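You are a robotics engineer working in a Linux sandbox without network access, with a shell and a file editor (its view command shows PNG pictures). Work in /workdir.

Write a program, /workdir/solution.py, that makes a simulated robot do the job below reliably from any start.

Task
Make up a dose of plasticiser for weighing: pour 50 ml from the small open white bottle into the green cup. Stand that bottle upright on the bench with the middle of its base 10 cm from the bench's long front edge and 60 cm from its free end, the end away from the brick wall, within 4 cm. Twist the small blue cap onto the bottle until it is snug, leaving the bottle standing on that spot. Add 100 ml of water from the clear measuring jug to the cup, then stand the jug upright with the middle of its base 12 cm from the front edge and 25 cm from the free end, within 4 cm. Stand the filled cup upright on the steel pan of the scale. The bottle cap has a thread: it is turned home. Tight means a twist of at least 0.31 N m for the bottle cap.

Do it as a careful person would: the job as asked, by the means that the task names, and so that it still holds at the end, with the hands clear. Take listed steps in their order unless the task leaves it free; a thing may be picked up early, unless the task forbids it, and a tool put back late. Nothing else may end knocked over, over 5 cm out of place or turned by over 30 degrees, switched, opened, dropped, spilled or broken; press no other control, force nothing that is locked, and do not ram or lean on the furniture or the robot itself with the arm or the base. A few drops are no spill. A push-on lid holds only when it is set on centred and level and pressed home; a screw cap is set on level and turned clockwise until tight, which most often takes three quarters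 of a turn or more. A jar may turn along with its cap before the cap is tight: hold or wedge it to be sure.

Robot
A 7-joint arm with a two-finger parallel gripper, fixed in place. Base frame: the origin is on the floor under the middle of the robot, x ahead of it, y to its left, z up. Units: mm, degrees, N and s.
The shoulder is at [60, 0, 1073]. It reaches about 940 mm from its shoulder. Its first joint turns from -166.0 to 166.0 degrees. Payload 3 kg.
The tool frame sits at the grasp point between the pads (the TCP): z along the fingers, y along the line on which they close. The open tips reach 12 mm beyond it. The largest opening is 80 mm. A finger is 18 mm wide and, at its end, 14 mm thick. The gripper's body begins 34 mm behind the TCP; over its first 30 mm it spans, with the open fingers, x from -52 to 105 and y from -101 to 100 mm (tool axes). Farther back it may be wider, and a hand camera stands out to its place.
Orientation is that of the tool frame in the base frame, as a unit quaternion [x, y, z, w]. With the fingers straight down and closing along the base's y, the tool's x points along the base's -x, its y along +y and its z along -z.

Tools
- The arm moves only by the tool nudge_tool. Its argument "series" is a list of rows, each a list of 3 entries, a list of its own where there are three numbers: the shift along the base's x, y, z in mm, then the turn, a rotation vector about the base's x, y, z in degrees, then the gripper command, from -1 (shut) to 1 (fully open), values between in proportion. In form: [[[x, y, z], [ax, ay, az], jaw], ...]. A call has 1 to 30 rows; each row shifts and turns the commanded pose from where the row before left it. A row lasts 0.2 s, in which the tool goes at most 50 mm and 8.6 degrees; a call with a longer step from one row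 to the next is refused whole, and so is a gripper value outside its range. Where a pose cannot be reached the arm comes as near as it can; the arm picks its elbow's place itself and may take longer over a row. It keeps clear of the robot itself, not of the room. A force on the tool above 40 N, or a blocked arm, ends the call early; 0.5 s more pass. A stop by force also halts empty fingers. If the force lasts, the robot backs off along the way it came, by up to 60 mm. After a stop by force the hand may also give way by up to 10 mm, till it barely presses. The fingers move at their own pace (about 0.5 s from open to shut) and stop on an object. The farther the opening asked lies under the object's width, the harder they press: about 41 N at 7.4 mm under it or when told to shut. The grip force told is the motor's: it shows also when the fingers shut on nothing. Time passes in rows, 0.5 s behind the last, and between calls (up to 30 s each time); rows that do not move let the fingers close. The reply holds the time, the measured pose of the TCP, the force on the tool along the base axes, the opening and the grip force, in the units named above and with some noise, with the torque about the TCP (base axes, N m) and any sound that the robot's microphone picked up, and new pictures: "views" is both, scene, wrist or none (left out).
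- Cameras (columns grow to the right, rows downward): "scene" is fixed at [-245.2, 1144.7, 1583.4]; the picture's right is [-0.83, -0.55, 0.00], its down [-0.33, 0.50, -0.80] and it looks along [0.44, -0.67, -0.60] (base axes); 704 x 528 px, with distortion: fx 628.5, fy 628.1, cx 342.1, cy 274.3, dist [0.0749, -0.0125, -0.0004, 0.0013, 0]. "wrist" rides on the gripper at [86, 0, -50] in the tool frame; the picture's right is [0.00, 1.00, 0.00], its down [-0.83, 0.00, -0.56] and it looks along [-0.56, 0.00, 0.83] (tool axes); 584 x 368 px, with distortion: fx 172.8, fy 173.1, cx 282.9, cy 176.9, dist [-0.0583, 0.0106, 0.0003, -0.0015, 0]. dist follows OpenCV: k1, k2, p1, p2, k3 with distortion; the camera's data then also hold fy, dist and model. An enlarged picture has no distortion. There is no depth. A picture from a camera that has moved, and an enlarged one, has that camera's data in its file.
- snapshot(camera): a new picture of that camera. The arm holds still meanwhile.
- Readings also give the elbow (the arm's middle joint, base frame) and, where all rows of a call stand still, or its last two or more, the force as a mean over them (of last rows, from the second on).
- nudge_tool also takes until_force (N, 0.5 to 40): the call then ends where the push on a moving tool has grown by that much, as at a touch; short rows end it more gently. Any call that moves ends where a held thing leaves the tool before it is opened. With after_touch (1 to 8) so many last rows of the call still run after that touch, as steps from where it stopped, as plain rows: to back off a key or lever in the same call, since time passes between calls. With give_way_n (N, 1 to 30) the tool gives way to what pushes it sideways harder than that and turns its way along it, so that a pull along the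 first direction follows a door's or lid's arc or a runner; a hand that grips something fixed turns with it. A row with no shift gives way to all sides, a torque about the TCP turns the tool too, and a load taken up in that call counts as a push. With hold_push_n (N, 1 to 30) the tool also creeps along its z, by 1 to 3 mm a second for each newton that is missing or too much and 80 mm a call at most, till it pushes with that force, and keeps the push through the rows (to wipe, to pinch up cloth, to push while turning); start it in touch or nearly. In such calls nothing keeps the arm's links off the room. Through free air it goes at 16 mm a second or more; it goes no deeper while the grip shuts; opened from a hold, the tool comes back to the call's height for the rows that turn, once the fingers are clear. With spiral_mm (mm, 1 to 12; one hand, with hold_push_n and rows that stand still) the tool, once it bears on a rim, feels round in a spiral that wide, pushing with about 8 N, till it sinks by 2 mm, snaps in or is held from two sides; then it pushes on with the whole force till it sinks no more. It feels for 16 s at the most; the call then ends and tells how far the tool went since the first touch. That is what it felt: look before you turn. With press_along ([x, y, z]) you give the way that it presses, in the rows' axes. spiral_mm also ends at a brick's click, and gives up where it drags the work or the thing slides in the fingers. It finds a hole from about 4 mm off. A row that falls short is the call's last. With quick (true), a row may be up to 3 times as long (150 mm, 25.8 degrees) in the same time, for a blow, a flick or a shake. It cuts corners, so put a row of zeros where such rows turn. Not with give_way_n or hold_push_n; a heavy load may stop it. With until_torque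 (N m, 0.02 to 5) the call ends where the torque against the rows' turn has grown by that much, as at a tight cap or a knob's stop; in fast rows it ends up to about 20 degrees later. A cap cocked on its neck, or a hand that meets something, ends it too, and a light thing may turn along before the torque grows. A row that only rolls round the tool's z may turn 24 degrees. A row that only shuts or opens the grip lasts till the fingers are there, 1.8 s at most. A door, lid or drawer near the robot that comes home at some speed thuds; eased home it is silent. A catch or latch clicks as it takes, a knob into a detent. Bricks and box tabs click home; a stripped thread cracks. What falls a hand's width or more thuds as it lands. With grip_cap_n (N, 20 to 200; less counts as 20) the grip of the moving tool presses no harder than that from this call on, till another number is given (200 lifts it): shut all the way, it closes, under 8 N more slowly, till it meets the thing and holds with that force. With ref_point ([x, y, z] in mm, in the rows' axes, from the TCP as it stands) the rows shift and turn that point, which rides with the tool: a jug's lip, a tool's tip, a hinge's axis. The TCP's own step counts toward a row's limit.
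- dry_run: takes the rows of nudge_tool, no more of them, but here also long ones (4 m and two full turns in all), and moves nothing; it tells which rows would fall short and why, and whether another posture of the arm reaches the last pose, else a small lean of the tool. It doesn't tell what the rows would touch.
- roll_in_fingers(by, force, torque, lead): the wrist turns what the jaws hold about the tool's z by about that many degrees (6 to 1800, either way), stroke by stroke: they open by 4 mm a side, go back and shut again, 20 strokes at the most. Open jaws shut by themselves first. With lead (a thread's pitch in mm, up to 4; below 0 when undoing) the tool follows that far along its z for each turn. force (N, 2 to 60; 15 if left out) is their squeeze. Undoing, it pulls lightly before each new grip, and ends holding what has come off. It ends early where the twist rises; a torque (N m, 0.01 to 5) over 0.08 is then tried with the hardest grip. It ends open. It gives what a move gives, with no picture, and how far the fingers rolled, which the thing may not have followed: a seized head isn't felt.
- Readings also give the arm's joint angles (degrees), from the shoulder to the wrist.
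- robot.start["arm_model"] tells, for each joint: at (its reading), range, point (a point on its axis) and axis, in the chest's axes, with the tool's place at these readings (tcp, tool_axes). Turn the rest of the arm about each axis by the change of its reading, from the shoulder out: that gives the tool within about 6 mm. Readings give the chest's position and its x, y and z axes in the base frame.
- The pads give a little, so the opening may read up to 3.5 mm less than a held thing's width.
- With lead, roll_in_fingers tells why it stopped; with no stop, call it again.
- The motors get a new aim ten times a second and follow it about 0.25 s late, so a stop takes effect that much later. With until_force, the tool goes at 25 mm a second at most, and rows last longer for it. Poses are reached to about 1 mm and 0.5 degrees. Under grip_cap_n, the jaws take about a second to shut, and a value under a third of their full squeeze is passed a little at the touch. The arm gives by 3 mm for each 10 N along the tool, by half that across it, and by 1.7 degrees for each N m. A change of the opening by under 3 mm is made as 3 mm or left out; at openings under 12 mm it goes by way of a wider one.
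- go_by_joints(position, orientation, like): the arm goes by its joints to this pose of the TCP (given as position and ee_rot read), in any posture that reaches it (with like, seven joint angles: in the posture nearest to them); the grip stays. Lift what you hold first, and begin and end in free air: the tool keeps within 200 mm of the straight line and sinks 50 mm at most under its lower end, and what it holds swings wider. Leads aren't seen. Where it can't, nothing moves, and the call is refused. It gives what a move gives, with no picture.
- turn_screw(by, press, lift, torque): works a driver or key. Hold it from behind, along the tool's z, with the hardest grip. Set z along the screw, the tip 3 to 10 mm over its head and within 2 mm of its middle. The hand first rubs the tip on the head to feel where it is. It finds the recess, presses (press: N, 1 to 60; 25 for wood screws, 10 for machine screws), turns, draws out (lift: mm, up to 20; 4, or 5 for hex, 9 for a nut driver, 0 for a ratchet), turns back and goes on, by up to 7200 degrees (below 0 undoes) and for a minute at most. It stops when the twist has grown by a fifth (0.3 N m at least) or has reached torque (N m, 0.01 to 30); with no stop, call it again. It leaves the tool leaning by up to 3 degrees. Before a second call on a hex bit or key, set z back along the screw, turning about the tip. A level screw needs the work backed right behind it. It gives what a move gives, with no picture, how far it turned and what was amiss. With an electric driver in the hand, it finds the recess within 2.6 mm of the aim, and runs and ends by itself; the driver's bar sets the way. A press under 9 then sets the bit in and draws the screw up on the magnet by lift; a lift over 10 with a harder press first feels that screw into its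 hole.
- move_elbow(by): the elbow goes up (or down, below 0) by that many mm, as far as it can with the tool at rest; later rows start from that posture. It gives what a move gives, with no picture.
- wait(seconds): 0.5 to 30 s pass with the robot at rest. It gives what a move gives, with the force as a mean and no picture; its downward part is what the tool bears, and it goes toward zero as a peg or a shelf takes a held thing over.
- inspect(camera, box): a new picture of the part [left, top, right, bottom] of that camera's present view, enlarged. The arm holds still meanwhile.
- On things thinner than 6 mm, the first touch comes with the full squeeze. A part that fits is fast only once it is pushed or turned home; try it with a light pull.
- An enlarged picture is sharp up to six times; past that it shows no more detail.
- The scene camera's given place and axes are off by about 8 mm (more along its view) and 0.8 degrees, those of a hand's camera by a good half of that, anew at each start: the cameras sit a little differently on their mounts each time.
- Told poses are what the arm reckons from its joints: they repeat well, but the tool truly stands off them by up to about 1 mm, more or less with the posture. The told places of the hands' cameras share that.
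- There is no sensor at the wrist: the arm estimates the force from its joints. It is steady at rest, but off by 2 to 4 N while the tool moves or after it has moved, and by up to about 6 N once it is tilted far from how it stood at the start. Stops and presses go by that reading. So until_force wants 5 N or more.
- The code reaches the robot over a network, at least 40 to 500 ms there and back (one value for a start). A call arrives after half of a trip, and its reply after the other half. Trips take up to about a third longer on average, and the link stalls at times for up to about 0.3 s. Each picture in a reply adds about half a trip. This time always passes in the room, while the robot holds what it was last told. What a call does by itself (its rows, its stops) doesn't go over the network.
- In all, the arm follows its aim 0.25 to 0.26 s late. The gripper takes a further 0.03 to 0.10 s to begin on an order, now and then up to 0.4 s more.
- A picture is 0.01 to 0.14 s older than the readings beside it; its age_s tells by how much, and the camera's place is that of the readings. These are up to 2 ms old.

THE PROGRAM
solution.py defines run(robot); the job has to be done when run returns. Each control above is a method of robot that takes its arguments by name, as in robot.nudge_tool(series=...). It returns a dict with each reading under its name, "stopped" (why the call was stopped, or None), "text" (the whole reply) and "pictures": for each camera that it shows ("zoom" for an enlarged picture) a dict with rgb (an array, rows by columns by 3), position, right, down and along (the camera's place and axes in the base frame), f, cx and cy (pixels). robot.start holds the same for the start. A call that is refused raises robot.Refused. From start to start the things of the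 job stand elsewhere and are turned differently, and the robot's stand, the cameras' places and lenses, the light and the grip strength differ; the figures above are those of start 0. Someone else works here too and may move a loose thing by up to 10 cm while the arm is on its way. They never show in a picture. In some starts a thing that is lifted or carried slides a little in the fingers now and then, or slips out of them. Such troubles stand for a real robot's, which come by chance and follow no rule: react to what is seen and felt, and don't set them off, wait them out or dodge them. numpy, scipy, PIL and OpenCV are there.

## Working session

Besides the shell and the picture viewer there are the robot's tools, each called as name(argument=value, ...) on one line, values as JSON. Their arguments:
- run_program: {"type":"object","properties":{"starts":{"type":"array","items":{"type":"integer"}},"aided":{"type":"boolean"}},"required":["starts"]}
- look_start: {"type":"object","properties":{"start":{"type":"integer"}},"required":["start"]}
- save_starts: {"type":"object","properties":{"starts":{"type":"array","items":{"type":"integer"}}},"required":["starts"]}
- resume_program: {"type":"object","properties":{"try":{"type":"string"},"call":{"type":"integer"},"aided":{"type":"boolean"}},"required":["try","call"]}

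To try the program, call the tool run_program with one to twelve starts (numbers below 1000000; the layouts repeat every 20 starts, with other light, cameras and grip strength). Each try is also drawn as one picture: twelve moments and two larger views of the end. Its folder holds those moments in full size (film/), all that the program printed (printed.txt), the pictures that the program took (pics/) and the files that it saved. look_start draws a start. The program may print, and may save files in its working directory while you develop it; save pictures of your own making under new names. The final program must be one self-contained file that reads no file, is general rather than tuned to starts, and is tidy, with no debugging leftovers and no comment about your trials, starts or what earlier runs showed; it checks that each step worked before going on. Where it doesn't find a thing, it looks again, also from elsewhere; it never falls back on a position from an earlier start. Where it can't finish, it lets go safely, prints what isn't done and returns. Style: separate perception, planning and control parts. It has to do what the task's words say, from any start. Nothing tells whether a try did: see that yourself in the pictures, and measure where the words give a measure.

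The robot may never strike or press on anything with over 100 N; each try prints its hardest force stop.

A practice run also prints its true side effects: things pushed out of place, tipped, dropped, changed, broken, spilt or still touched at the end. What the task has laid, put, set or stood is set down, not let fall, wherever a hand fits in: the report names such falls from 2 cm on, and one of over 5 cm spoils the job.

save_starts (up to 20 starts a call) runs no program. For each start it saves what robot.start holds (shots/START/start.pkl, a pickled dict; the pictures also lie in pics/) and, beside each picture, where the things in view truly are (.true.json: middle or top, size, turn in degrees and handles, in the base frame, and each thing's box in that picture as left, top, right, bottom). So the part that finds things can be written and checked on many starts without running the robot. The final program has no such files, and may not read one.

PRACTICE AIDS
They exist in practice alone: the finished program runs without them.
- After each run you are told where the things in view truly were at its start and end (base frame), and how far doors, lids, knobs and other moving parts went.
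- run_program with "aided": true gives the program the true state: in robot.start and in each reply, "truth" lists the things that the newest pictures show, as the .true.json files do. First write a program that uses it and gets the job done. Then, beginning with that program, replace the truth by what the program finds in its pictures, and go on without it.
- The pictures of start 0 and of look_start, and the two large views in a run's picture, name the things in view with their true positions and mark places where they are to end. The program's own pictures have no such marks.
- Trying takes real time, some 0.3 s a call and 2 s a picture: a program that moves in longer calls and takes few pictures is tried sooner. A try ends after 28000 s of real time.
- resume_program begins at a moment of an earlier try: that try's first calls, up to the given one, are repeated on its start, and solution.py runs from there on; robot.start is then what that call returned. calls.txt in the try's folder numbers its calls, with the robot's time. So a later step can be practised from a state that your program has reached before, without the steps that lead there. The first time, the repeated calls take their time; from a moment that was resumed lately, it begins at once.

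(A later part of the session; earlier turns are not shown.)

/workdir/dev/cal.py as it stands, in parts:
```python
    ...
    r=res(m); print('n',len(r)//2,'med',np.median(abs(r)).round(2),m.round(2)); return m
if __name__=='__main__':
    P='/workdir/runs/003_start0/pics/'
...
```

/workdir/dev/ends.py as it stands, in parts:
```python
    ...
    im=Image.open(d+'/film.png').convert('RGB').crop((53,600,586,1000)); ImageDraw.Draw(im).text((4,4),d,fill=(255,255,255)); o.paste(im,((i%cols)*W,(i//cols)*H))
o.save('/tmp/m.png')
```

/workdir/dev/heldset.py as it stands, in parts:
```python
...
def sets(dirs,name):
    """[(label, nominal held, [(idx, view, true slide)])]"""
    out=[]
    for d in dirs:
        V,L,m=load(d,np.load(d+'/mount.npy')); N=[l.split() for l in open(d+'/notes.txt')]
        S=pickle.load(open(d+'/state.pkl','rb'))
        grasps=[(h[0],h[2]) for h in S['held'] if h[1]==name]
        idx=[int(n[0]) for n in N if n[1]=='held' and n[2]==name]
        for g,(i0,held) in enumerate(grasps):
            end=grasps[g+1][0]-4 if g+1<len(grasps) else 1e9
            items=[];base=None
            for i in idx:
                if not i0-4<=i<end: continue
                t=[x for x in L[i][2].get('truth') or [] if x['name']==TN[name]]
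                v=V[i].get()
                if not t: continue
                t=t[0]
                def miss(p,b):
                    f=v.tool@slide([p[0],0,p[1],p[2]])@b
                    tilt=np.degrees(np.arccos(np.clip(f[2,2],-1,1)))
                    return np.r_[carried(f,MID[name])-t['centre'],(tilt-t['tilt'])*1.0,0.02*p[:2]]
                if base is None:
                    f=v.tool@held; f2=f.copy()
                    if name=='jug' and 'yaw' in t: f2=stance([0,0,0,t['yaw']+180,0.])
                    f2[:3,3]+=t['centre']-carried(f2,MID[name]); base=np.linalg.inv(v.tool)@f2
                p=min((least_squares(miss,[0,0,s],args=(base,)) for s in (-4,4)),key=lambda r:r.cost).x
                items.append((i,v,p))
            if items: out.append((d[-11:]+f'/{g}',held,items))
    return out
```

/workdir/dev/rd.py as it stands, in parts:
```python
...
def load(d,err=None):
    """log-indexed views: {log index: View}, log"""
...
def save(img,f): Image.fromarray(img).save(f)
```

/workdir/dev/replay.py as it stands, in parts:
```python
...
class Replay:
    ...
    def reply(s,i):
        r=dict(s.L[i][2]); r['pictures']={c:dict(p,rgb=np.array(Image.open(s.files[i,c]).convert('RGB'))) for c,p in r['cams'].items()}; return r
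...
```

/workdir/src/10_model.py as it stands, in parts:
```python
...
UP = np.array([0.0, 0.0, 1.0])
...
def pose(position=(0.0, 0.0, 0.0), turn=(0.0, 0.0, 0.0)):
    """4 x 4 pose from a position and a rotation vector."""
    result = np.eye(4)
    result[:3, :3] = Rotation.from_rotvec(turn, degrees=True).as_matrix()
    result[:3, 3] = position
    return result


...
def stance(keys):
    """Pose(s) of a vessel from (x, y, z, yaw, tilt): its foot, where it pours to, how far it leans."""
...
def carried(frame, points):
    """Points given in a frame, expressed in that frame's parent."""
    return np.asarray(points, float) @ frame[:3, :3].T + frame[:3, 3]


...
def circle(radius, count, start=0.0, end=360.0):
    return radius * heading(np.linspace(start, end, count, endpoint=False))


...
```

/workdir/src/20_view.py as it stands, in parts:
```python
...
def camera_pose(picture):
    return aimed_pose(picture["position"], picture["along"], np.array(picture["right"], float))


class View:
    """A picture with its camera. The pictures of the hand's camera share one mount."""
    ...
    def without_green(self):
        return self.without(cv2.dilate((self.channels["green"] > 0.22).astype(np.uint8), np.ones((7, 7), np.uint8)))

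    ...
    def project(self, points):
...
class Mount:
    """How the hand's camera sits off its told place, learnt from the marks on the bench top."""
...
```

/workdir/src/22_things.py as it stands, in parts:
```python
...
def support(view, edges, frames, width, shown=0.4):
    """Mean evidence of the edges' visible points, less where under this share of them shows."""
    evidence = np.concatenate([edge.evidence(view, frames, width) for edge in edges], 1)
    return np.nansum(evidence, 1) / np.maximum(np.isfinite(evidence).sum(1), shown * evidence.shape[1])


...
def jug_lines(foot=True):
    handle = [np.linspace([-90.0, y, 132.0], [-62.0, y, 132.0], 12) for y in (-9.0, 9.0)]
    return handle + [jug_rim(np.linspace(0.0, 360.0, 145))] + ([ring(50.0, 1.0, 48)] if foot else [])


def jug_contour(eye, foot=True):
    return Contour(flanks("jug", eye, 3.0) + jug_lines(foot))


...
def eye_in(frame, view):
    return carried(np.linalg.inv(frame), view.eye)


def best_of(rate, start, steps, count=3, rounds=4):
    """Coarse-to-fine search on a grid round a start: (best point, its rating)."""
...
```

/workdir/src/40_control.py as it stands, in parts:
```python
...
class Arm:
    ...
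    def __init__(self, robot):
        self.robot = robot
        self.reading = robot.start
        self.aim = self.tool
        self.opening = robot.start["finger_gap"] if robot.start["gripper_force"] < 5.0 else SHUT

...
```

run_program(starts=[112,111], aided=true)

```text
start 112: the program ran to its end; ended at 655 s after 325 calls; force stops 2, the hardest at 40 N; side effects: none; picture: runs/045_start112/film.png
truly, at the start (base frame, mm): plasticiser bottle middle [592.0, 403.0, 932.0], turned 137.0 degrees; mixing cup middle [330.0, 414.0, 893.0], turned 0.0 degrees; front of the bench top [750.0, 390.0, 850.0], turned 0.0 degrees; measuring jug middle [73.0, 431.0, 922.0], turned -116.0 degrees; bench scale pan top [190.0, 854.0, 955.0], turned 0.0 degrees
truly, at the end (base frame, mm): plasticiser bottle middle [455.0, 364.0, 932.0], turned -139.0 degrees; mixing cup middle [185.0, 829.0, 998.0], turned 89.0 degrees; front of the bench top [750.0, 390.0, 850.0], turned 0.0 degrees; measuring jug middle [85.0, 383.0, 922.0], turned 175.0 degrees; scrubbing brush middle [147.0, 594.0, 892.0], turned 2.0 degrees; bench scale tare button middle [250.0, 690.0, 914.0], slid to -0.0 (shut 0.0, open 2.0); masonry sponge middle [320.0, 594.0, 873.0]; bottle cap middle [455.0, 364.0, 1010.0], turned -100.0 degrees; wire brush middle [-65.0, 709.0, 870.0], turned 93.0 degrees
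truly, parts that move: bench scale tare button slides from 0 (shut) to 2 (open) mm: -0 at the start, -0 to -0 on the way, -0 at the end; power isolator turns from -90 (shut) to 0 (open) degrees: 0 at the start, 0 to 0 on the way, 0 at the end; mortar pump slides from 0 (shut) to 35 (open) mm: -0 at the start, -0 to -0 on the way, -0 at the end; belt direction switch turns from -40 (shut) to 40 (open) degrees: 40 at the start, 40 to 40 on the way, 40 at the end; stop button slides from 0 (shut) to 5 (open) mm: -0 at the start, -0 to -0 on the way, -0 at the end; start button slides from 0 (shut) to 5 (open) mm: -0 at the start, -0 to -0 on the way, -0 at the end; belt speed dial turns from -60 (shut) to 60 (open) degrees: 0 at the start, 0 to 0 on the way, 0 at the end; agitator switch turns from -40 (shut) to 40 (open) degrees: -40 at the start, -40 to -40 on the way, -40 at the end
Done: find the bench and the things.
Done: pour the plasticiser (49 ml).
Done: stand the bottle on its spot (2 mm off).
Done: cap the bottle (0.45 N m, 6 mm off).
Done: add the water (99 ml).
Done: stand the jug on its spot (5 mm off).
Done: stand the cup on the scale (22 mm from the pan's middle).
Done: check that all is in place (bottle 7 mm off, jug 5 mm off).

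start 111: the program ran to its end; ended at 742 s after 385 calls; force stops 0; side effects: none; picture: runs/045_start111/film.png
truly, at the start (base frame, mm): plasticiser bottle middle [581.0, -126.0, 932.0], turned -45.0 degrees; mixing cup middle [424.0, 70.0, 893.0], turned 48.0 degrees; front of the bench top [700.0, -219.0, 850.0], turned -45.0 degrees; measuring jug middle [266.0, 184.0, 922.0], turned 177.0 degrees; bench scale pan top [602.0, 475.0, 955.0], turned -45.0 degrees; bottle cap middle [644.0, -204.0, 858.0], turned -45.0 degrees
truly, at the end (base frame, mm): plasticiser bottle middle [466.0, -44.0, 932.0], turned 52.0 degrees; mixing cup middle [597.0, 477.0, 998.0], turned -164.0 degrees; front of the bench top [700.0, -219.0, 850.0], turned -45.0 degrees; measuring jug middle [223.0, 247.0, 922.0], turned 125.0 degrees; bench scale pan top [602.0, 475.0, 955.0], turned -45.0 degrees; scrubbing brush middle [387.0, 321.0, 892.0], turned -43.0 degrees; bottle cap middle [466.0, -44.0, 1010.0], turned -128.0 degrees; bench scale tare button middle [528.0, 317.0, 914.0], slid to -0.0 (shut 0.0, open 2.0); masonry sponge middle [510.0, 199.0, 873.0]; mortar dropping middle [602.0, 107.0, 861.0], turned 55.0 degrees; wire brush middle [319.0, 552.0, 870.0], turned 48.0 degrees
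truly, parts that move: bench scale tare button slides from 0 (shut) to 2 (open) mm: -0 at the start, -0 to -0 on the way, -0 at the end; mortar pump slides from 0 (shut) to 35 (open) mm: -0 at the start, -0 to -0 on the way, -0 at the end; power isolator turns from -90 (shut) to 0 (open) degrees: 0 at the start, 0 to 0 on the way, 0 at the end; belt direction switch turns from -40 (shut) to 40 (open) degrees: 40 at the start, 40 to 40 on the way, 40 at the end; start button slides from 0 (shut) to 5 (open) mm: -0 at the start, -0 to -0 on the way, -0 at the end; stop button slides from 0 (shut) to 5 (open) mm: -0 at the start, -0 to -0 on the way, -0 at the end; belt speed dial turns from -60 (shut) to 60 (open) degrees: 0 at the start, 0 to 0 on the way, 0 at the end
Done: find the bench and the things.
Done: pour the plasticiser (50 ml).
Done: stand the bottle on its spot (15 mm off).
Done: cap the bottle (0.32 N m, 15 mm off).
Mishap: the jug could not be taken up.
Done: add the water (101 ml).
Done: stand the jug on its spot (2 mm off).
Done: stand the cup on the scale (3 mm from the pan's middle).
Done: check that all is in place (bottle 17 mm off, jug 2 mm off).
```

```bash
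cd /workdir && cat dev/lib.py | head -60; grep -v "twist\| fit" runs/045_start112/notes.txt | sed -n 1,45p; echo; grep -n "STEP" runs/045_start111/notes.txt; awk '/STEP 0.32/{f=1} f{print; n++} n>28{exit}' runs/045_start111/notes.txt
```

```text
import glob
for _f in sorted(glob.glob('/workdir/src/*.py')): exec(compile(open(_f).read(),_f,'exec'))
35 STEP None t 42.8
41 plan ('bottle', np.float64(0.95), array([-6., -0., 80.]), np.float64(135.0))
49 held bottle [ 1.6  0.3 -1.4  0. ] 0.71 0.6
50 close bottle True 68.6 35.8
53 held bottle [-0.4  0.  -0.4 -0.3] 0.6 0.01
54 level 4.35 0.0
59 dip bottle 75.0 77.81 False
60 held bottle [-0.4  0.  -0.4 -0.3] 0.6 0.02
61 level 4.05 0.0
66 dip bottle 77.81 80.05 False
67 held bottle [-1.1  0.  -0.6 -2.3] 0.66 0.52
67 SLID
69 level 6.36 8.6
74 dip bottle 79.75 82.14 False
75 held bottle [-5.   0.   0.4 -1.6] 0.7 0.56
75 SLID
77 level 7.41 13.2
82 dip bottle 81.36 82.76 False
83 held bottle [-5.   0.   0.4 -1.6] 0.72 0.0
84 level 9.84 23.9
89 dip bottle 82.76 83.96 False
90 held bottle [-5.   0.   0.4 -1.6] 0.73 0.0
91 level 14.66 45.8
96 dip bottle 83.96 84.63 True
97 held bottle [-5.   0.   0.4 -1.6] 0.72 0.0
98 level 15.06 47.6
103 dip bottle 84.55 84.82 True
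104 held bottle [-5.   0.   0.4 -1.6] 0.72 0.0
105 level 15.44 49.4
105 STEP 49 ml t 223.2
107 held bottle [-5.   0.   0.4 -1.6] 0.82 0.0
109 held bottle [-5.   0.   0.4 -1.6] 0.82 0.0
117 STEP 2 mm off t 248.6
124 plan ('cap', np.float64(0.99), array([ 0., -0., 14.]), np.float64(210.0))
132 held cap [-2.4  0.3  1.4 -2.2] 0.75 0.29
138 close cap True 37.0 36.2
141 mouth [449.11 358.57] [-1.68  0.25] 0.83
143 mouth [451.01 358.32] [0.22 0.  ] 0.75
144 held cap [-0.3  0.  -0.4  0.5] 0.82 0.55
150 seated 1017.6 [0. 0.]
218 STEP 0.45 N m, 6 mm off t 414.4
225 plan ('jug', np.float64(0.95), array([-51.,  26., 123.]), np.float64(63.5))
233 held jug [-2.  -0.3  1.6 -1.1] 0.52 0.09
234 close jug True 3.9 36.0
237 held jug [ 0.7  0.  -0.4  1.1] 0.5 0.06

6:39 STEP None t 47.0
37:94 STEP 50 ml t 185.5
41:105 STEP 15 mm off t 208.3
91:205 STEP 0.32 N m, 15 mm off t 365.4
146:344 STEP 101 ml t 664.6
151:357 STEP 2 mm off t 691.6
158:380 STEP 3 mm from the pan's middle t 734.6
161:385 STEP bottle 17 mm off, jug 2 mm off t 741.5
205 STEP 0.32 N m, 15 mm off t 365.4
207  fit jug [0.2 0.6] 356.8 0.57
211 plan ('jug', np.float64(0.47), array([-52.,  26., 129.]), np.float64(356.8))
213  fit jug [ 0.  -0.4] 345.4 0.46
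216  fit jug [-0.4 -0.8] -2.1 0.57
221 plan ('jug', np.float64(0.55), array([-52.,  26., 129.]), np.float64(-2.1))
223  fit jug [1.6 1.8] 2.7 0.44
229  fit jug [-1.2 -2.4] 357.4 0.56
233 plan ('jug', np.float64(0.51), array([-52.,  26., 129.]), np.float64(357.4))
235  fit jug [1.2 1.4] 363.4 0.44
242  fit jug [-1.4 -2. ] 357.1 0.58
247 plan ('jug', np.float64(0.5), array([-33.,  47., 129.]), np.float64(357.1))
249  fit jug [0.8 0.4] 361.3 0.43
258  fit jug [-2.2 -0.6] -3.0 0.56
262 plan ('jug', np.float64(0.47), array([-52.,  26., 129.]), np.float64(-3.0))
264  fit jug [ 0.  -0.4] -14.4 0.46
267  fit jug [-0.4 -0.2] 358.0 0.58
270 plan ('jug', np.float64(0.45), array([-52.,  26., 129.]), np.float64(358.0))
272  fit jug [0.4 0.4] 346.6 0.46
275  fit jug [-0.2 -0.4] -3.0 0.6
278 plan ('jug', np.float64(0.46), array([-52.,  26., 129.]), np.float64(-3.0))
280  fit jug [0.  0.4] -14.4 0.46
283  fit jug [0.6 0.2] -1.5 0.56
288 plan ('jug', np.float64(0.57), array([-52.,  26., 129.]), np.float64(-1.5))
290  fit jug [0.4 1. ] 3.3 0.44
296 held jug [-0.3  1.2  1.   0.6] 0.61 0.06
297 close jug True 4.4 44.7
300 held jug [-2.   0.   2.4 -0.2] 0.55 0.14
301  fit cup [ 0.7 -1. ] 0.0 0.85
```

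```bash
cd /workdir && sed -n 205,298p runs/045_start111/calls.txt | awk '{printf "%s:%s ", $1,$4}'; echo; cat /tmp/rp.py; cat src/22_things.py
```

```text
205:inspect 206:go_by_joints 207:inspect 208:snapshot 209:nudge_tool 210:go_by_joints 211:go_by_joints 212:nudge_tool 213:inspect 214:nudge_tool 215:go_by_joints 216:inspect 217:snapshot 218:nudge_tool 219:go_by_joints 220:go_by_joints 221:go_by_joints 222:nudge_tool 223:inspect 224:nudge_tool 225:inspect 226:nudge_tool 227:go_by_joints 228:go_by_joints 229:inspect 230:snapshot 231:nudge_tool 232:go_by_joints 233:go_by_joints 234:nudge_tool 235:inspect 236:nudge_tool 237:inspect 238:nudge_tool 239:go_by_joints 240:go_by_joints 241:go_by_joints 242:inspect 243:snapshot 244:nudge_tool 245:go_by_joints 246:go_by_joints 247:go_by_joints 248:nudge_tool 249:inspect 250:nudge_tool 251:inspect 252:nudge_tool 253:nudge_tool 254:go_by_joints 255:go_by_joints 256:go_by_joints 257:go_by_joints 258:inspect 259:snapshot 260:nudge_tool 261:go_by_joints 262:go_by_joints 263:nudge_tool 264:inspect 265:nudge_tool 266:go_by_joints 267:inspect 268:snapshot 269:nudge_tool 270:go_by_joints 271:nudge_tool 272:inspect 273:nudge_tool 274:go_by_joints 275:inspect 276:snapshot 277:nudge_tool 278:go_by_joints 279:nudge_tool 280:inspect 281:nudge_tool 282:go_by_joints 283:inspect 284:snapshot 285:nudge_tool 286:go_by_joints 287:go_by_joints 288:go_by_joints 289:nudge_tool 290:inspect 291:nudge_tool 292:inspect 293:nudge_tool 294:nudge_tool 295:nudge_tool 296:snapshot 297:nudge_tool 298:nudge_tool 
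import sys; sys.path.insert(0,'/workdir/dev')
from replay import *
d=sys.argv[1]; upto=int(sys.argv[2])
G={}; exec(source(d) if len(sys.argv)<4 else ''.join(open(f).read() for f in sorted(glob.glob('/workdir/src/*.py'))),G)
np.set_printoptions(precision=2,suppress=True,linewidth=200)
R=Replay(d,upto)
def wrap_(owner,name,after):
    f=owner[name] if isinstance(owner,dict) else getattr(owner,name)
    def g(*a,**k):
        r=f(*a,**k); after(r,*a,**k); return r
    if isinstance(owner,dict): owner[name]=g
    else: setattr(owner,name,g)
wrap_(G,'fit_thing',lambda r,v,n,f,yaw=None,reach=6.: print(R.i,'fit',n,r[0][:2].round(1),round(r[1]),round(r[2],2),'f',round(v.lens[0,0])))
wrap_(G['Mount'],'learn',lambda r,m,v,b: print(R.i,'mount',m.error,[len(l[0][1]) for l in m.links]))
try: G['run'](R)
except Stop: pass


# ---- finding the round things

# Rings that give a thing away from above: channel, height, (radius, weight) pairs, the contrast that counts fully.
RINGS = {
    "cup": [("green", 85.0, ((46.0, 1.0), (58.0, -1.0)), 0.3), ("green", 85.0, ((25.0, 1.0), (85.0, -1.0)), 0.3)],
    "cap": [("blue", 16.0, ((14.0, 1.0), (25.0, -1.0)), 0.4)],
    "bottle": [("light", 160.0, ((6.0, -1.0), (16.0, 1.0)), 1.0), ("pale", 115.0, ((31.0, 1.0), (40.0, -1.0)), 0.25)],
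}
# The channel in which a thing stands out from its ground, the contrast that counts fully, the height it shows from.
STANDS_OUT = {"cup": ("green", 0.45, 45.0), "cap": ("blue", 0.8, 0.0), "bottle": ("white", 0.3, 0.0)}
LEAST_SUPPORT = {"cup": 0.5, "cap": 0.55, "bottle": 0.55, "jug": 0.4}
JUG_RIM = np.array([[0, 70.0], [6, 69.3], [12, 66.6], [18, 63.9], [24, 61.5], [30, 60.1], [38, 59.3], [48, 58.9]])
MOUTH_RADIUS = 14.8


def placed(points, frames):
    """Points of a thing with the thing in each of these poses: (poses, points, 3)."""
    return points @ np.swapaxes(frames[:, :3, :3], 1, 2) + frames[:, None, :3, 3]


class Edge:
    """Points along an edge of a thing, and how a channel changes across it."""

    STEP = ((-1.0, 1.0), (1.0, -1.0))
    LINE = ((-1.0, -0.6), (0.0, 1.0), (1.0, -0.4))

    def __init__(self, channel, points, outward, full, taps=STEP, signed=True):
        self.channel, self.points, self.outward = channel, points, outward
        self.full, self.taps, self.signed = full, taps, signed

    def evidence(self, view, frames, width):
        """From -1 to 1 for each point (NaN if unseen), with the thing in each of these poses."""
        contrast = sum(weight * view.sample(self.channel, placed(self.points + offset * width * self.outward, frames))
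                       for offset, weight in self.taps)
        return np.tanh((contrast if self.signed else np.abs(contrast)) / self.full * 1.2)


class Contour:
    """Points along lines of a thing that show by their direction alone, whatever their colour."""

    def __init__(self, lines):
        self.points = np.vstack([(line[1:] + line[:-1]) / 2.0 for line in lines])
        self.tangents = np.vstack([np.diff(line, axis=0) / 4.0 for line in lines])

    def keep(self, chosen):
        self.points, self.tangents = self.points[chosen], self.tangents[chosen]
        return self

    def evidence(self, view, frames, scale):
        return view.alignment(placed(self.points, frames), self.tangents @ np.swapaxes(frames[:, :3, :3], 1, 2), scale)


def support(view, edges, frames, width, shown=0.4):
    """Mean evidence of the edges' visible points, less where under this share of them shows."""
    evidence = np.concatenate([edge.evidence(view, frames, width) for edge in edges], 1)
    return np.nansum(evidence, 1) / np.maximum(np.isfinite(evidence).sum(1), shown * evidence.shape[1])


def is_hidden(name, points, eye, reach):
    """Whether the lines of sight through these points pass through the thing, within this reach of them."""
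    sights = (eye - points) / np.linalg.norm(eye - points, axis=1, keepdims=True)
    along = points[:, None] + reach[:, None] * sights[:, None]
    radius = np.interp(along[..., 2], OUTLINE[name][:, 1], OUTLINE[name][:, 0], left=0.0, right=0.0)
    return (np.hypot(along[..., 0], along[..., 1]) < radius).any(1)


def flanks(name, eye, spacing):
    """The lines where a round thing's wall turns away from an eye in the thing's frame."""
    lines = []
    for (r0, h0), (r1, h1) in zip(OUTLINE[name], OUTLINE[name][1:]):
        cosine = (r0 + (r1 - r0) / (h1 - h0) * (eye[2] - h0)) / max(np.hypot(*eye[:2]), 1e-6)
        for side in (-1.0, 1.0) if abs(cosine) < 1.0 else ():
            radial = heading(bearing(eye) + side * np.degrees(np.arccos(cosine)))
            lines.append(np.linspace(r0 * radial + h0 * UP, r1 * radial + h1 * UP, int((h1 - h0) / spacing) + 2)[1:-1])
    return lines


def silhouette(name, eye):
    """The edge between a round thing and its ground, for an eye in the thing's frame."""
    channel, full, lowest = STANDS_OUT[name]
    count = 48 if name == "cap" else 72
    points = np.vstack([circle(radius, count) + height * UP for radius, height in OUTLINE[name]] + flanks(name, eye, 5.0))
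    outward = heading(np.degrees(np.arctan2(points[:, 1], points[:, 0])))
    facing = np.abs((outward * (eye - points)).sum(1)) / np.linalg.norm(eye - points, axis=1)
    free = ~is_hidden(name, points + 1.5 * outward, eye, np.arange(-200.0, 200.0))
    free &= (facing < 0.85) & (points[:, 2] >= lowest)
    return Edge(channel, points[free], outward[free], full)


def jug_rim(angles):
    return np.interp(np.abs(wrap(angles)), *JUG_RIM.T)[:, None] * heading(angles) + HEIGHT["jug"] * UP


def ring(radius, height, count):
    return radius * heading(np.linspace(0.0, 360.0, count + 1)) + height * UP


def jug_lines(foot=True):
    handle = [np.linspace([-90.0, y, 132.0], [-62.0, y, 132.0], 12) for y in (-9.0, 9.0)]
    return handle + [jug_rim(np.linspace(0.0, 360.0, 145))] + ([ring(50.0, 1.0, 48)] if foot else [])


def jug_contour(eye, foot=True):
    return Contour(flanks("jug", eye, 3.0) + jug_lines(foot))


def jug_marks():
    """The edges that tell which way the jug points: its rim with the spout, and its handle."""
    rim = jug_rim(np.r_[np.arange(-45.0, 45.0, 2.5), np.arange(45.0, 315.0, 5.0)])
    outward = np.cross(np.roll(rim, -1, 0) - np.roll(rim, 1, 0), UP)
    outward /= np.linalg.norm(outward, axis=1, keepdims=True)
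    sides = np.array([[x, y, 135.0] for x in np.arange(-92.0, -63.0, 2.5) for y in (-JUG_HANDLE[2], JUG_HANDLE[2])])
    return [Edge("light", rim, outward, 0.06, Edge.LINE),
            Edge("pale", sides, sides * [0.0, 1.0 / JUG_HANDLE[2], 0.0], 0.12, signed=False)]


def eye_in(frame, view):
    return carried(np.linalg.inv(frame), view.eye)


def best_of(rate, start, steps, count=3, rounds=4):
    """Coarse-to-fine search on a grid round a start: (best point, its rating)."""
    best, steps = np.array(start, float), np.array(steps, float)
    for _ in range(rounds):
        spans = [np.arange(-count, count + 1) * step if step else [0.0] for step in steps]
        tried = best + np.array(list(itertools.product(*spans)))
        ratings = rate(tried)
        best, steps, count = tried[np.argmax(ratings)], steps / 2.5, 2
    return best, float(ratings.max())


def fit_jug(view, foot, yaw, reach):
    """Fit the jug near this foot, seeking its yaw all round if none is given: (foot, yaw, support)."""
    key = np.r_[foot, yaw or 0.0, 0.0]
    grain = view.grain(foot + HEIGHT["jug"] * UP)
    scale, step = (1.2, 2.0 * grain) if grain > 0.8 else (2.0, 2.0)

    def lines(keys):
        return support(view, [jug_contour(eye_in(stance(key), view))], stance(keys), scale, 0.5)

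    def all_round(keys):
        return (support(view, jug_marks(), stance(keys), max(2.2, 1.7 * grain), 0.85)
                + 1.5 * support(view, [Contour(jug_lines())], stance(keys), scale, 0.85))

    key, _ = best_of(lines, key, [step, step, 0, 0, 0], int(np.ceil(reach / step)), 2)
    if yaw is None:
        shifts = np.arange(-2.0, 2.5) * 0.9 * step
        turned = key + np.array(list(itertools.product(shifts, shifts, [0.0], np.arange(0.0, 360.0, 5.0), [0.0])))
        key, _ = best_of(all_round, turned[np.argmax(all_round(turned))], [1.0, 1.0, 0, 1.5, 0], 2, 2)
    else:
        key, _ = best_of(lines, key, [1.0, 1.0, 0, 3.0, 0], 3, 2)
    return key[:3], key[3], float(lines(key[None])[0])


def fit_thing(view, name, foot, yaw=None, reach=6.0):
    """Fit an upright thing near this foot: (foot, yaw, support)."""
    if name == "jug":
        return fit_jug(view.without_green(), foot, yaw, reach)
    key = np.r_[foot, 0.0, 0.0]
    edges = [silhouette(name, view.eye - foot)]
    width = max(1.0, view.doubt, 1.7 * view.grain(foot + HEIGHT[name] * UP))
    key, rating = best_of(lambda keys: support(view, edges, stance(keys), width, 0.5),
                          key, [0.8 * width, 0.8 * width, 0, 0, 0], int(np.ceil(reach / 0.8 / width)), 4)
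    return key[:3], 0.0, rating


def ring_map(view, name, frame, xs, ys):
    """How much each cell of a level grid looks like the foot of this thing."""
    cell = xs[1] - xs[0]
    pad = int(90.0 / cell)
    wide = grid(frame, *[np.arange(-pad, len(each) + pad) * cell + each[0] for each in (xs, ys)])

    def moved(chart, offset):
        column, row = np.round(offset[:2] / cell).astype(int) + pad
        return chart[row:row + len(ys), column:column + len(xs)]

    votes = []
    if name == "jug":
        view = view.without_green()
        for radius, height in ((JUG_RIM[-1, 1], HEIGHT["jug"]), OUTLINE["jug"][0]):
            for angle in np.arange(0.0, 180.0, 12.0):
                chart = view.alignment(wide + height * UP, frame[:3, :3] @ heading(angle + 90.0), 1.2)
                votes += [moved(chart, side * radius * heading(angle)) for side in (-1.0, 1.0)]
    for channel, height, taps, full in RINGS.get(name, ()):
        chart = view.sample(channel, wide + height * UP)
        votes += [np.clip(sum(weight * moved(chart, radius * radial) for radius, weight in taps) / full, -1.0, 1.0)
                  for radial in circle(1.0, 40)]
    return np.nan_to_num(votes).mean(0)


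def likely_feet(view, name, frame, xs, ys, count=3):
    """The best matches for a thing in a region of a level frame, the best first: (foot, yaw, support)."""
    ratings = ring_map(view, name, frame, xs, ys)
    feet = grid(frame, xs, ys)
    found = []
    for _ in range(count):
        foot = feet[np.unravel_index(np.argmax(ratings), ratings.shape)]
        found.append(fit_thing(view, name, foot, reach=12.0))
        ratings = np.where(np.linalg.norm(feet - foot, axis=2) < 30.0, -1.0, ratings)
    return sorted(found, key=lambda each: -each[2])


def has_dark_mouth(view, foot):
    """Whether the top of a bottle at this foot shows an opening."""
    top = foot + HEIGHT["bottle"] * UP
    away = (top - view.eye) * [1.0, 1.0, 0.0] / (view.eye[2] - top[2])
    if np.linalg.norm(away) > 0.8:
        return True
    inside = view.sample("light", top - 9.0 * away + circle(3.0, 8))
    rim = view.sample("light", top + circle(MOUTH_RADIUS, 24))
    return bool(np.nanmedian(np.r_[rim, -9.0]) - np.nanmedian(np.r_[inside, 9.0]) > 0.5)
```

```bash
cd /workdir && cat dev/replay.py; ls runs/045_start111/pics | grep png | awk -F_ '$1>225 && $1<345' | tr '\n' ' '; (time python3 /tmp/rp.py runs/045_start111 298) 2>&1 | tail -42
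```

```text
"""Replay a run's logged replies into its own solution.py (or the current source)."""
import sys,glob,pickle,numpy as np
from PIL import Image
class Stop(BaseException): pass
class Replay:
    class Refused(Exception): pass
    def __init__(s,d,upto=10**9,check=True):
        s.L=pickle.load(open(d+'/log.pkl','rb')); files=sorted(glob.glob(d+'/pics/*.png')); s.files={}; k=0
        for i,(n,kw,r) in enumerate(s.L):
            for c in sorted(r['cams']): s.files[i,c]=files[k] if k<len(files) else None; k+=1
        s.i=0; s.upto=upto; s.start=s.reply(0); s.check=check
    def reply(s,i):
        r=dict(s.L[i][2]); r['pictures']={c:dict(p,rgb=np.array(Image.open(s.files[i,c]).convert('RGB'))) for c,p in r['cams'].items()}; return r
    def __getattr__(s,n):
        def f(**k):
            if s.i+1>=min(s.upto,len(s.L)): s.last=(n,k); raise Stop()
            if s.L[s.i+1][0]!=n:
                print('refused at',s.i,n,k if n!='nudge_tool' else ''); raise s.Refused('replay')
            s.i+=1; return s.reply(s.i)
        return f
def source(d):
    t=open(d+'/solution.py').read(); return t[:t.index('import pickle, traceback')] if 'import pickle, traceback' in t else t
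240_zoom.png 242_zoom.png 243_wrist.png 249_zoom.png 252_zoom.png 253_wrist.png 259_zoom.png 262_zoom.png 266_zoom.png 267_wrist.png 272_zoom.png 274_zoom.png 280_zoom.png 281_wrist.png 288_zoom.png 290_zoom.png 297_zoom.png 298_wrist.png 304_zoom.png 307_zoom.png 308_wrist.png 312_zoom.png 315_zoom.png 316_wrist.png 321_zoom.png 324_zoom.png 325_wrist.png 331_zoom.png 333_zoom.png 338_wrist.png 342_wrist.png 343_zoom.png 73 fit cup [422.6  70.9] 0 0.82 f 623
80 fit cup [422.7  71. ] 0 0.81 f 616
87 fit cup [422.6  70.9] 0 0.81 f 623
94 fit cup [422.8  71.1] 0 0.81 f 623
Done: pour the plasticiser (50 ml).
105 fit bottle [468.4 -42.4] 0 0.92 f 841
Done: stand the bottle on its spot (15 mm off).
108 fit cap [ 643.  -203.9] 0 0.72 f 1033
115 fit cap [ 643.4 -203. ] 0 0.77 f 818
117 fit cap [ 643.3 -202.8] 0 0.81 f 668
205 fit cap [464.3 -42.8] 0 0.72 f 968
Done: cap the bottle (0.32 N m, 15 mm off).
207 fit jug [279.6 184. ] 357 0.57 f 336
213 fit jug [279.6 183.6] 345 0.46 f 235
216 fit jug [279.2 182.8] -2 0.57 f 336
217 fit cup [422.7  70.3] 0 0.84 f 173
217 fit cap [464.8 -44.5] 0 0.81 f 173
223 fit jug [280.8 184.6] 3 0.44 f 263
225 fit jug [280.8 185.6] 7 0.5 f 160
229 fit jug [279.6 183.2] 357 0.56 f 340
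230 fit cup [423.   71.1] 0 0.83 f 173
235 fit jug [280.8 184.6] 363 0.44 f 263
237 fit jug [281.2 185.6] 368 0.49 f 160
242 fit jug [279.8 183.6] 357 0.58 f 338
249 fit jug [280.6 184. ] 361 0.43 f 263
251 fit jug [282.  184.4] 368 0.44 f 160
Mishap: the jug could not be taken up.
258 fit jug [279.8 183.8] -3 0.56 f 338
264 fit jug [279.8 183.4] -14 0.46 f 235
267 fit jug [279.4 183.2] 358 0.58 f 340
268 fit cup [423.1  70.5] 0 0.84 f 173
272 fit jug [279.8 183.6] 347 0.46 f 234
275 fit jug [279.6 183.2] -3 0.6 f 342
276 fit cup [423.3  71.1] 0 0.84 f 173
280 fit jug [279.6 183.6] -14 0.46 f 235
283 fit jug [280.2 183.8] -2 0.56 f 336
290 fit jug [280.6 184.8] 3 0.44 f 262
292 fit jug [280.  184.8] -8 0.49 f 160

real	1m9.971s
user	1m9.603s
sys	0m0.401s
```

```bash
cd /workdir && cat > /tmp/jy.py <<'E'
import sys,pickle; sys.path.insert(0,'/workdir/dev')
from lib import *
from replay import Replay
np.set_printoptions(precision=2,suppress=True,linewidth=200)
def views(d):
    R=Replay(d); st=R.start
    tool=pose(st['position']); tool[:3,:3]=Rotation.from_quat(st['ee_rot']).as_matrix()
    m=Mount(np.linalg.inv(tool)@camera_pose(st['pictures']['wrist'])); m.error=np.load(d+'/mount.npy'); m.correction=pose(m.error[:3],m.error[3:]); m.links=[0]*3
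    def v(i):
        r=R.reply(i); return View(list(r['pictures'].values())[0],m,r['finger_gap'])
    return R,v
if __name__=='__main__':
    R,v=views('runs/045_start111')
    from PIL import Image
    o=Image.new('RGB',(584*3,372*2))
    for k,i in enumerate((207,213,223,225,251,292)):
        view=v(i).without_green(); foot=np.array([280.3,183.5,850.]); 
        grain=view.grain(foot+145*UP); scale=1.2 if grain>.8 else 2.
        out=[]
        for dy in np.arange(-21,22,3.):
            key=np.r_[foot,357+dy,0]
            f=lambda keys: support(view,[jug_contour(eye_in(stance(key),view))],stance(keys),scale,.5)
            out.append(best_of(f,key,[1,1,0,0,0],3,2)[1])
        print(i,round(grain,2),np.array(out))
        im=np.array(Image.open(R.files[i,'zoom']).convert('RGB'))
        for p in view.project(carried(stance(np.r_[foot,357,0]),np.vstack(jug_lines())))[::2]:
            cv2.circle(im,tuple(p.round().astype(int).tolist()),1,(255,0,0),-1)
        o.paste(Image.fromarray(im),(584*(k%3),372*(k//3)))
    o.save('/tmp/m.png')
E
python3 /tmp/jy.py
```

```text
Traceback (most recent call last):
  File "/tmp/jy.py", line 17, in <module>
    view=v(i).without_green(); foot=np.array([280.3,183.5,850.]);
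         ~^^^
  File "/tmp/jy.py", line 10, in v
    r=R.reply(i); return View(list(r['pictures'].values())[0],m,r['finger_gap'])
                                                                ~^^^^^^^^^^^^^^
KeyError: 'finger_gap'
```

View /tmp/m.png

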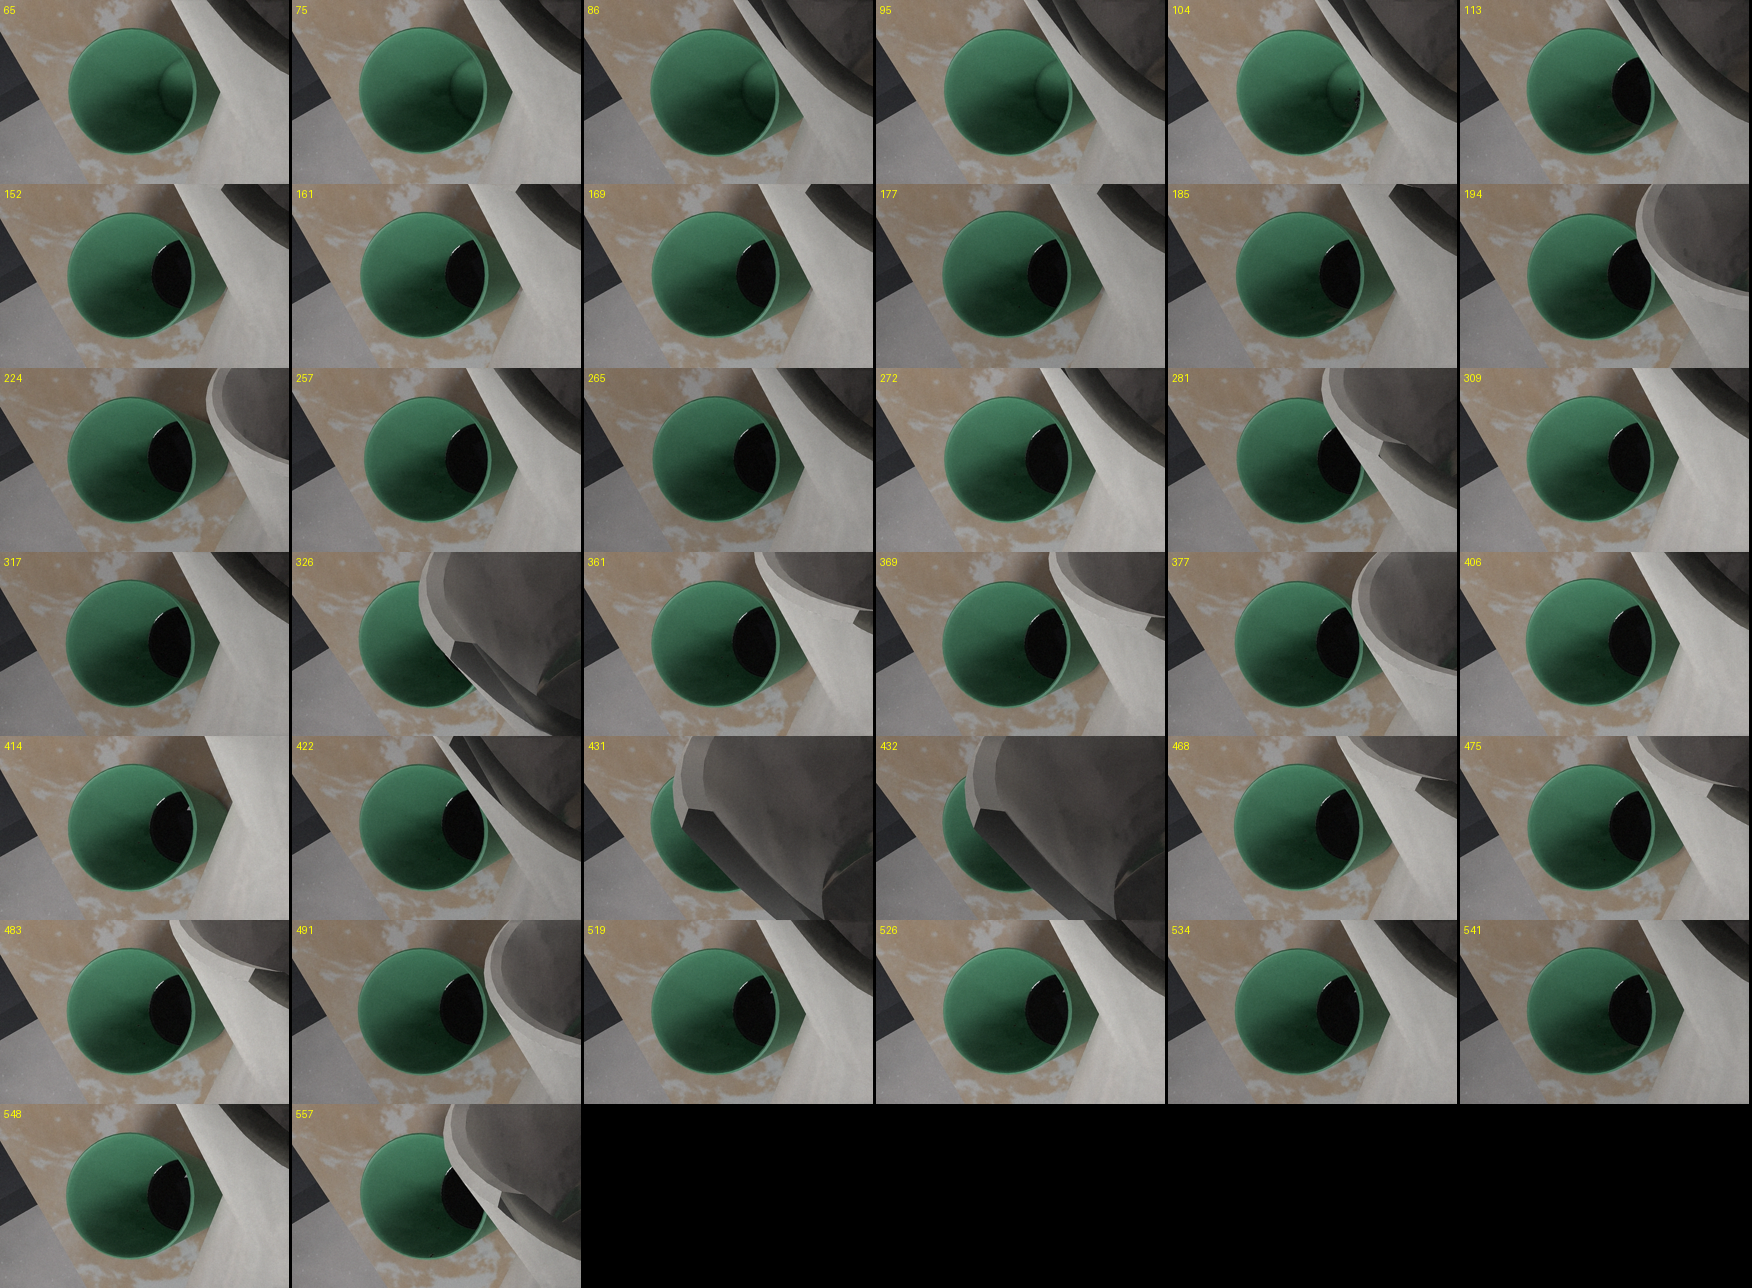

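```bash
cd /workdir && sed -i "s/r\['finger_gap'\])/next(R.L[j][2]['finger_gap'] for j in range(i,-1,-1) if 'finger_gap' in R.L[j][2]))/" /tmp/jy.py && sed -i "s#/tmp/m.png#/tmp/j.png#" /tmp/jy.py && python3 /tmp/jy.py
```

```text
207 0.66 [0.43 0.44 0.46 0.48 0.48 0.49 0.53 0.57 0.54 0.5  0.49 0.49 0.49 0.48 0.46]
213 0.72 [0.46 0.46 0.46 0.47 0.46 0.46 0.47 0.49 0.46 0.44 0.43 0.42 0.43 0.42 0.41]
223 0.66 [0.39 0.4  0.4  0.4  0.41 0.43 0.43 0.42 0.43 0.44 0.42 0.4  0.41 0.43 0.42]
225 0.82 [0.38 0.42 0.42 0.45 0.47 0.5  0.51 0.49 0.48 0.49 0.51 0.5  0.47 0.46 0.47]
251 0.81 [0.4  0.39 0.39 0.39 0.4  0.42 0.45 0.46 0.46 0.46 0.47 0.47 0.46 0.46 0.46]
292 0.82 [0.38 0.41 0.42 0.43 0.45 0.48 0.49 0.48 0.47 0.47 0.48 0.48 0.45 0.44 0.45]
```

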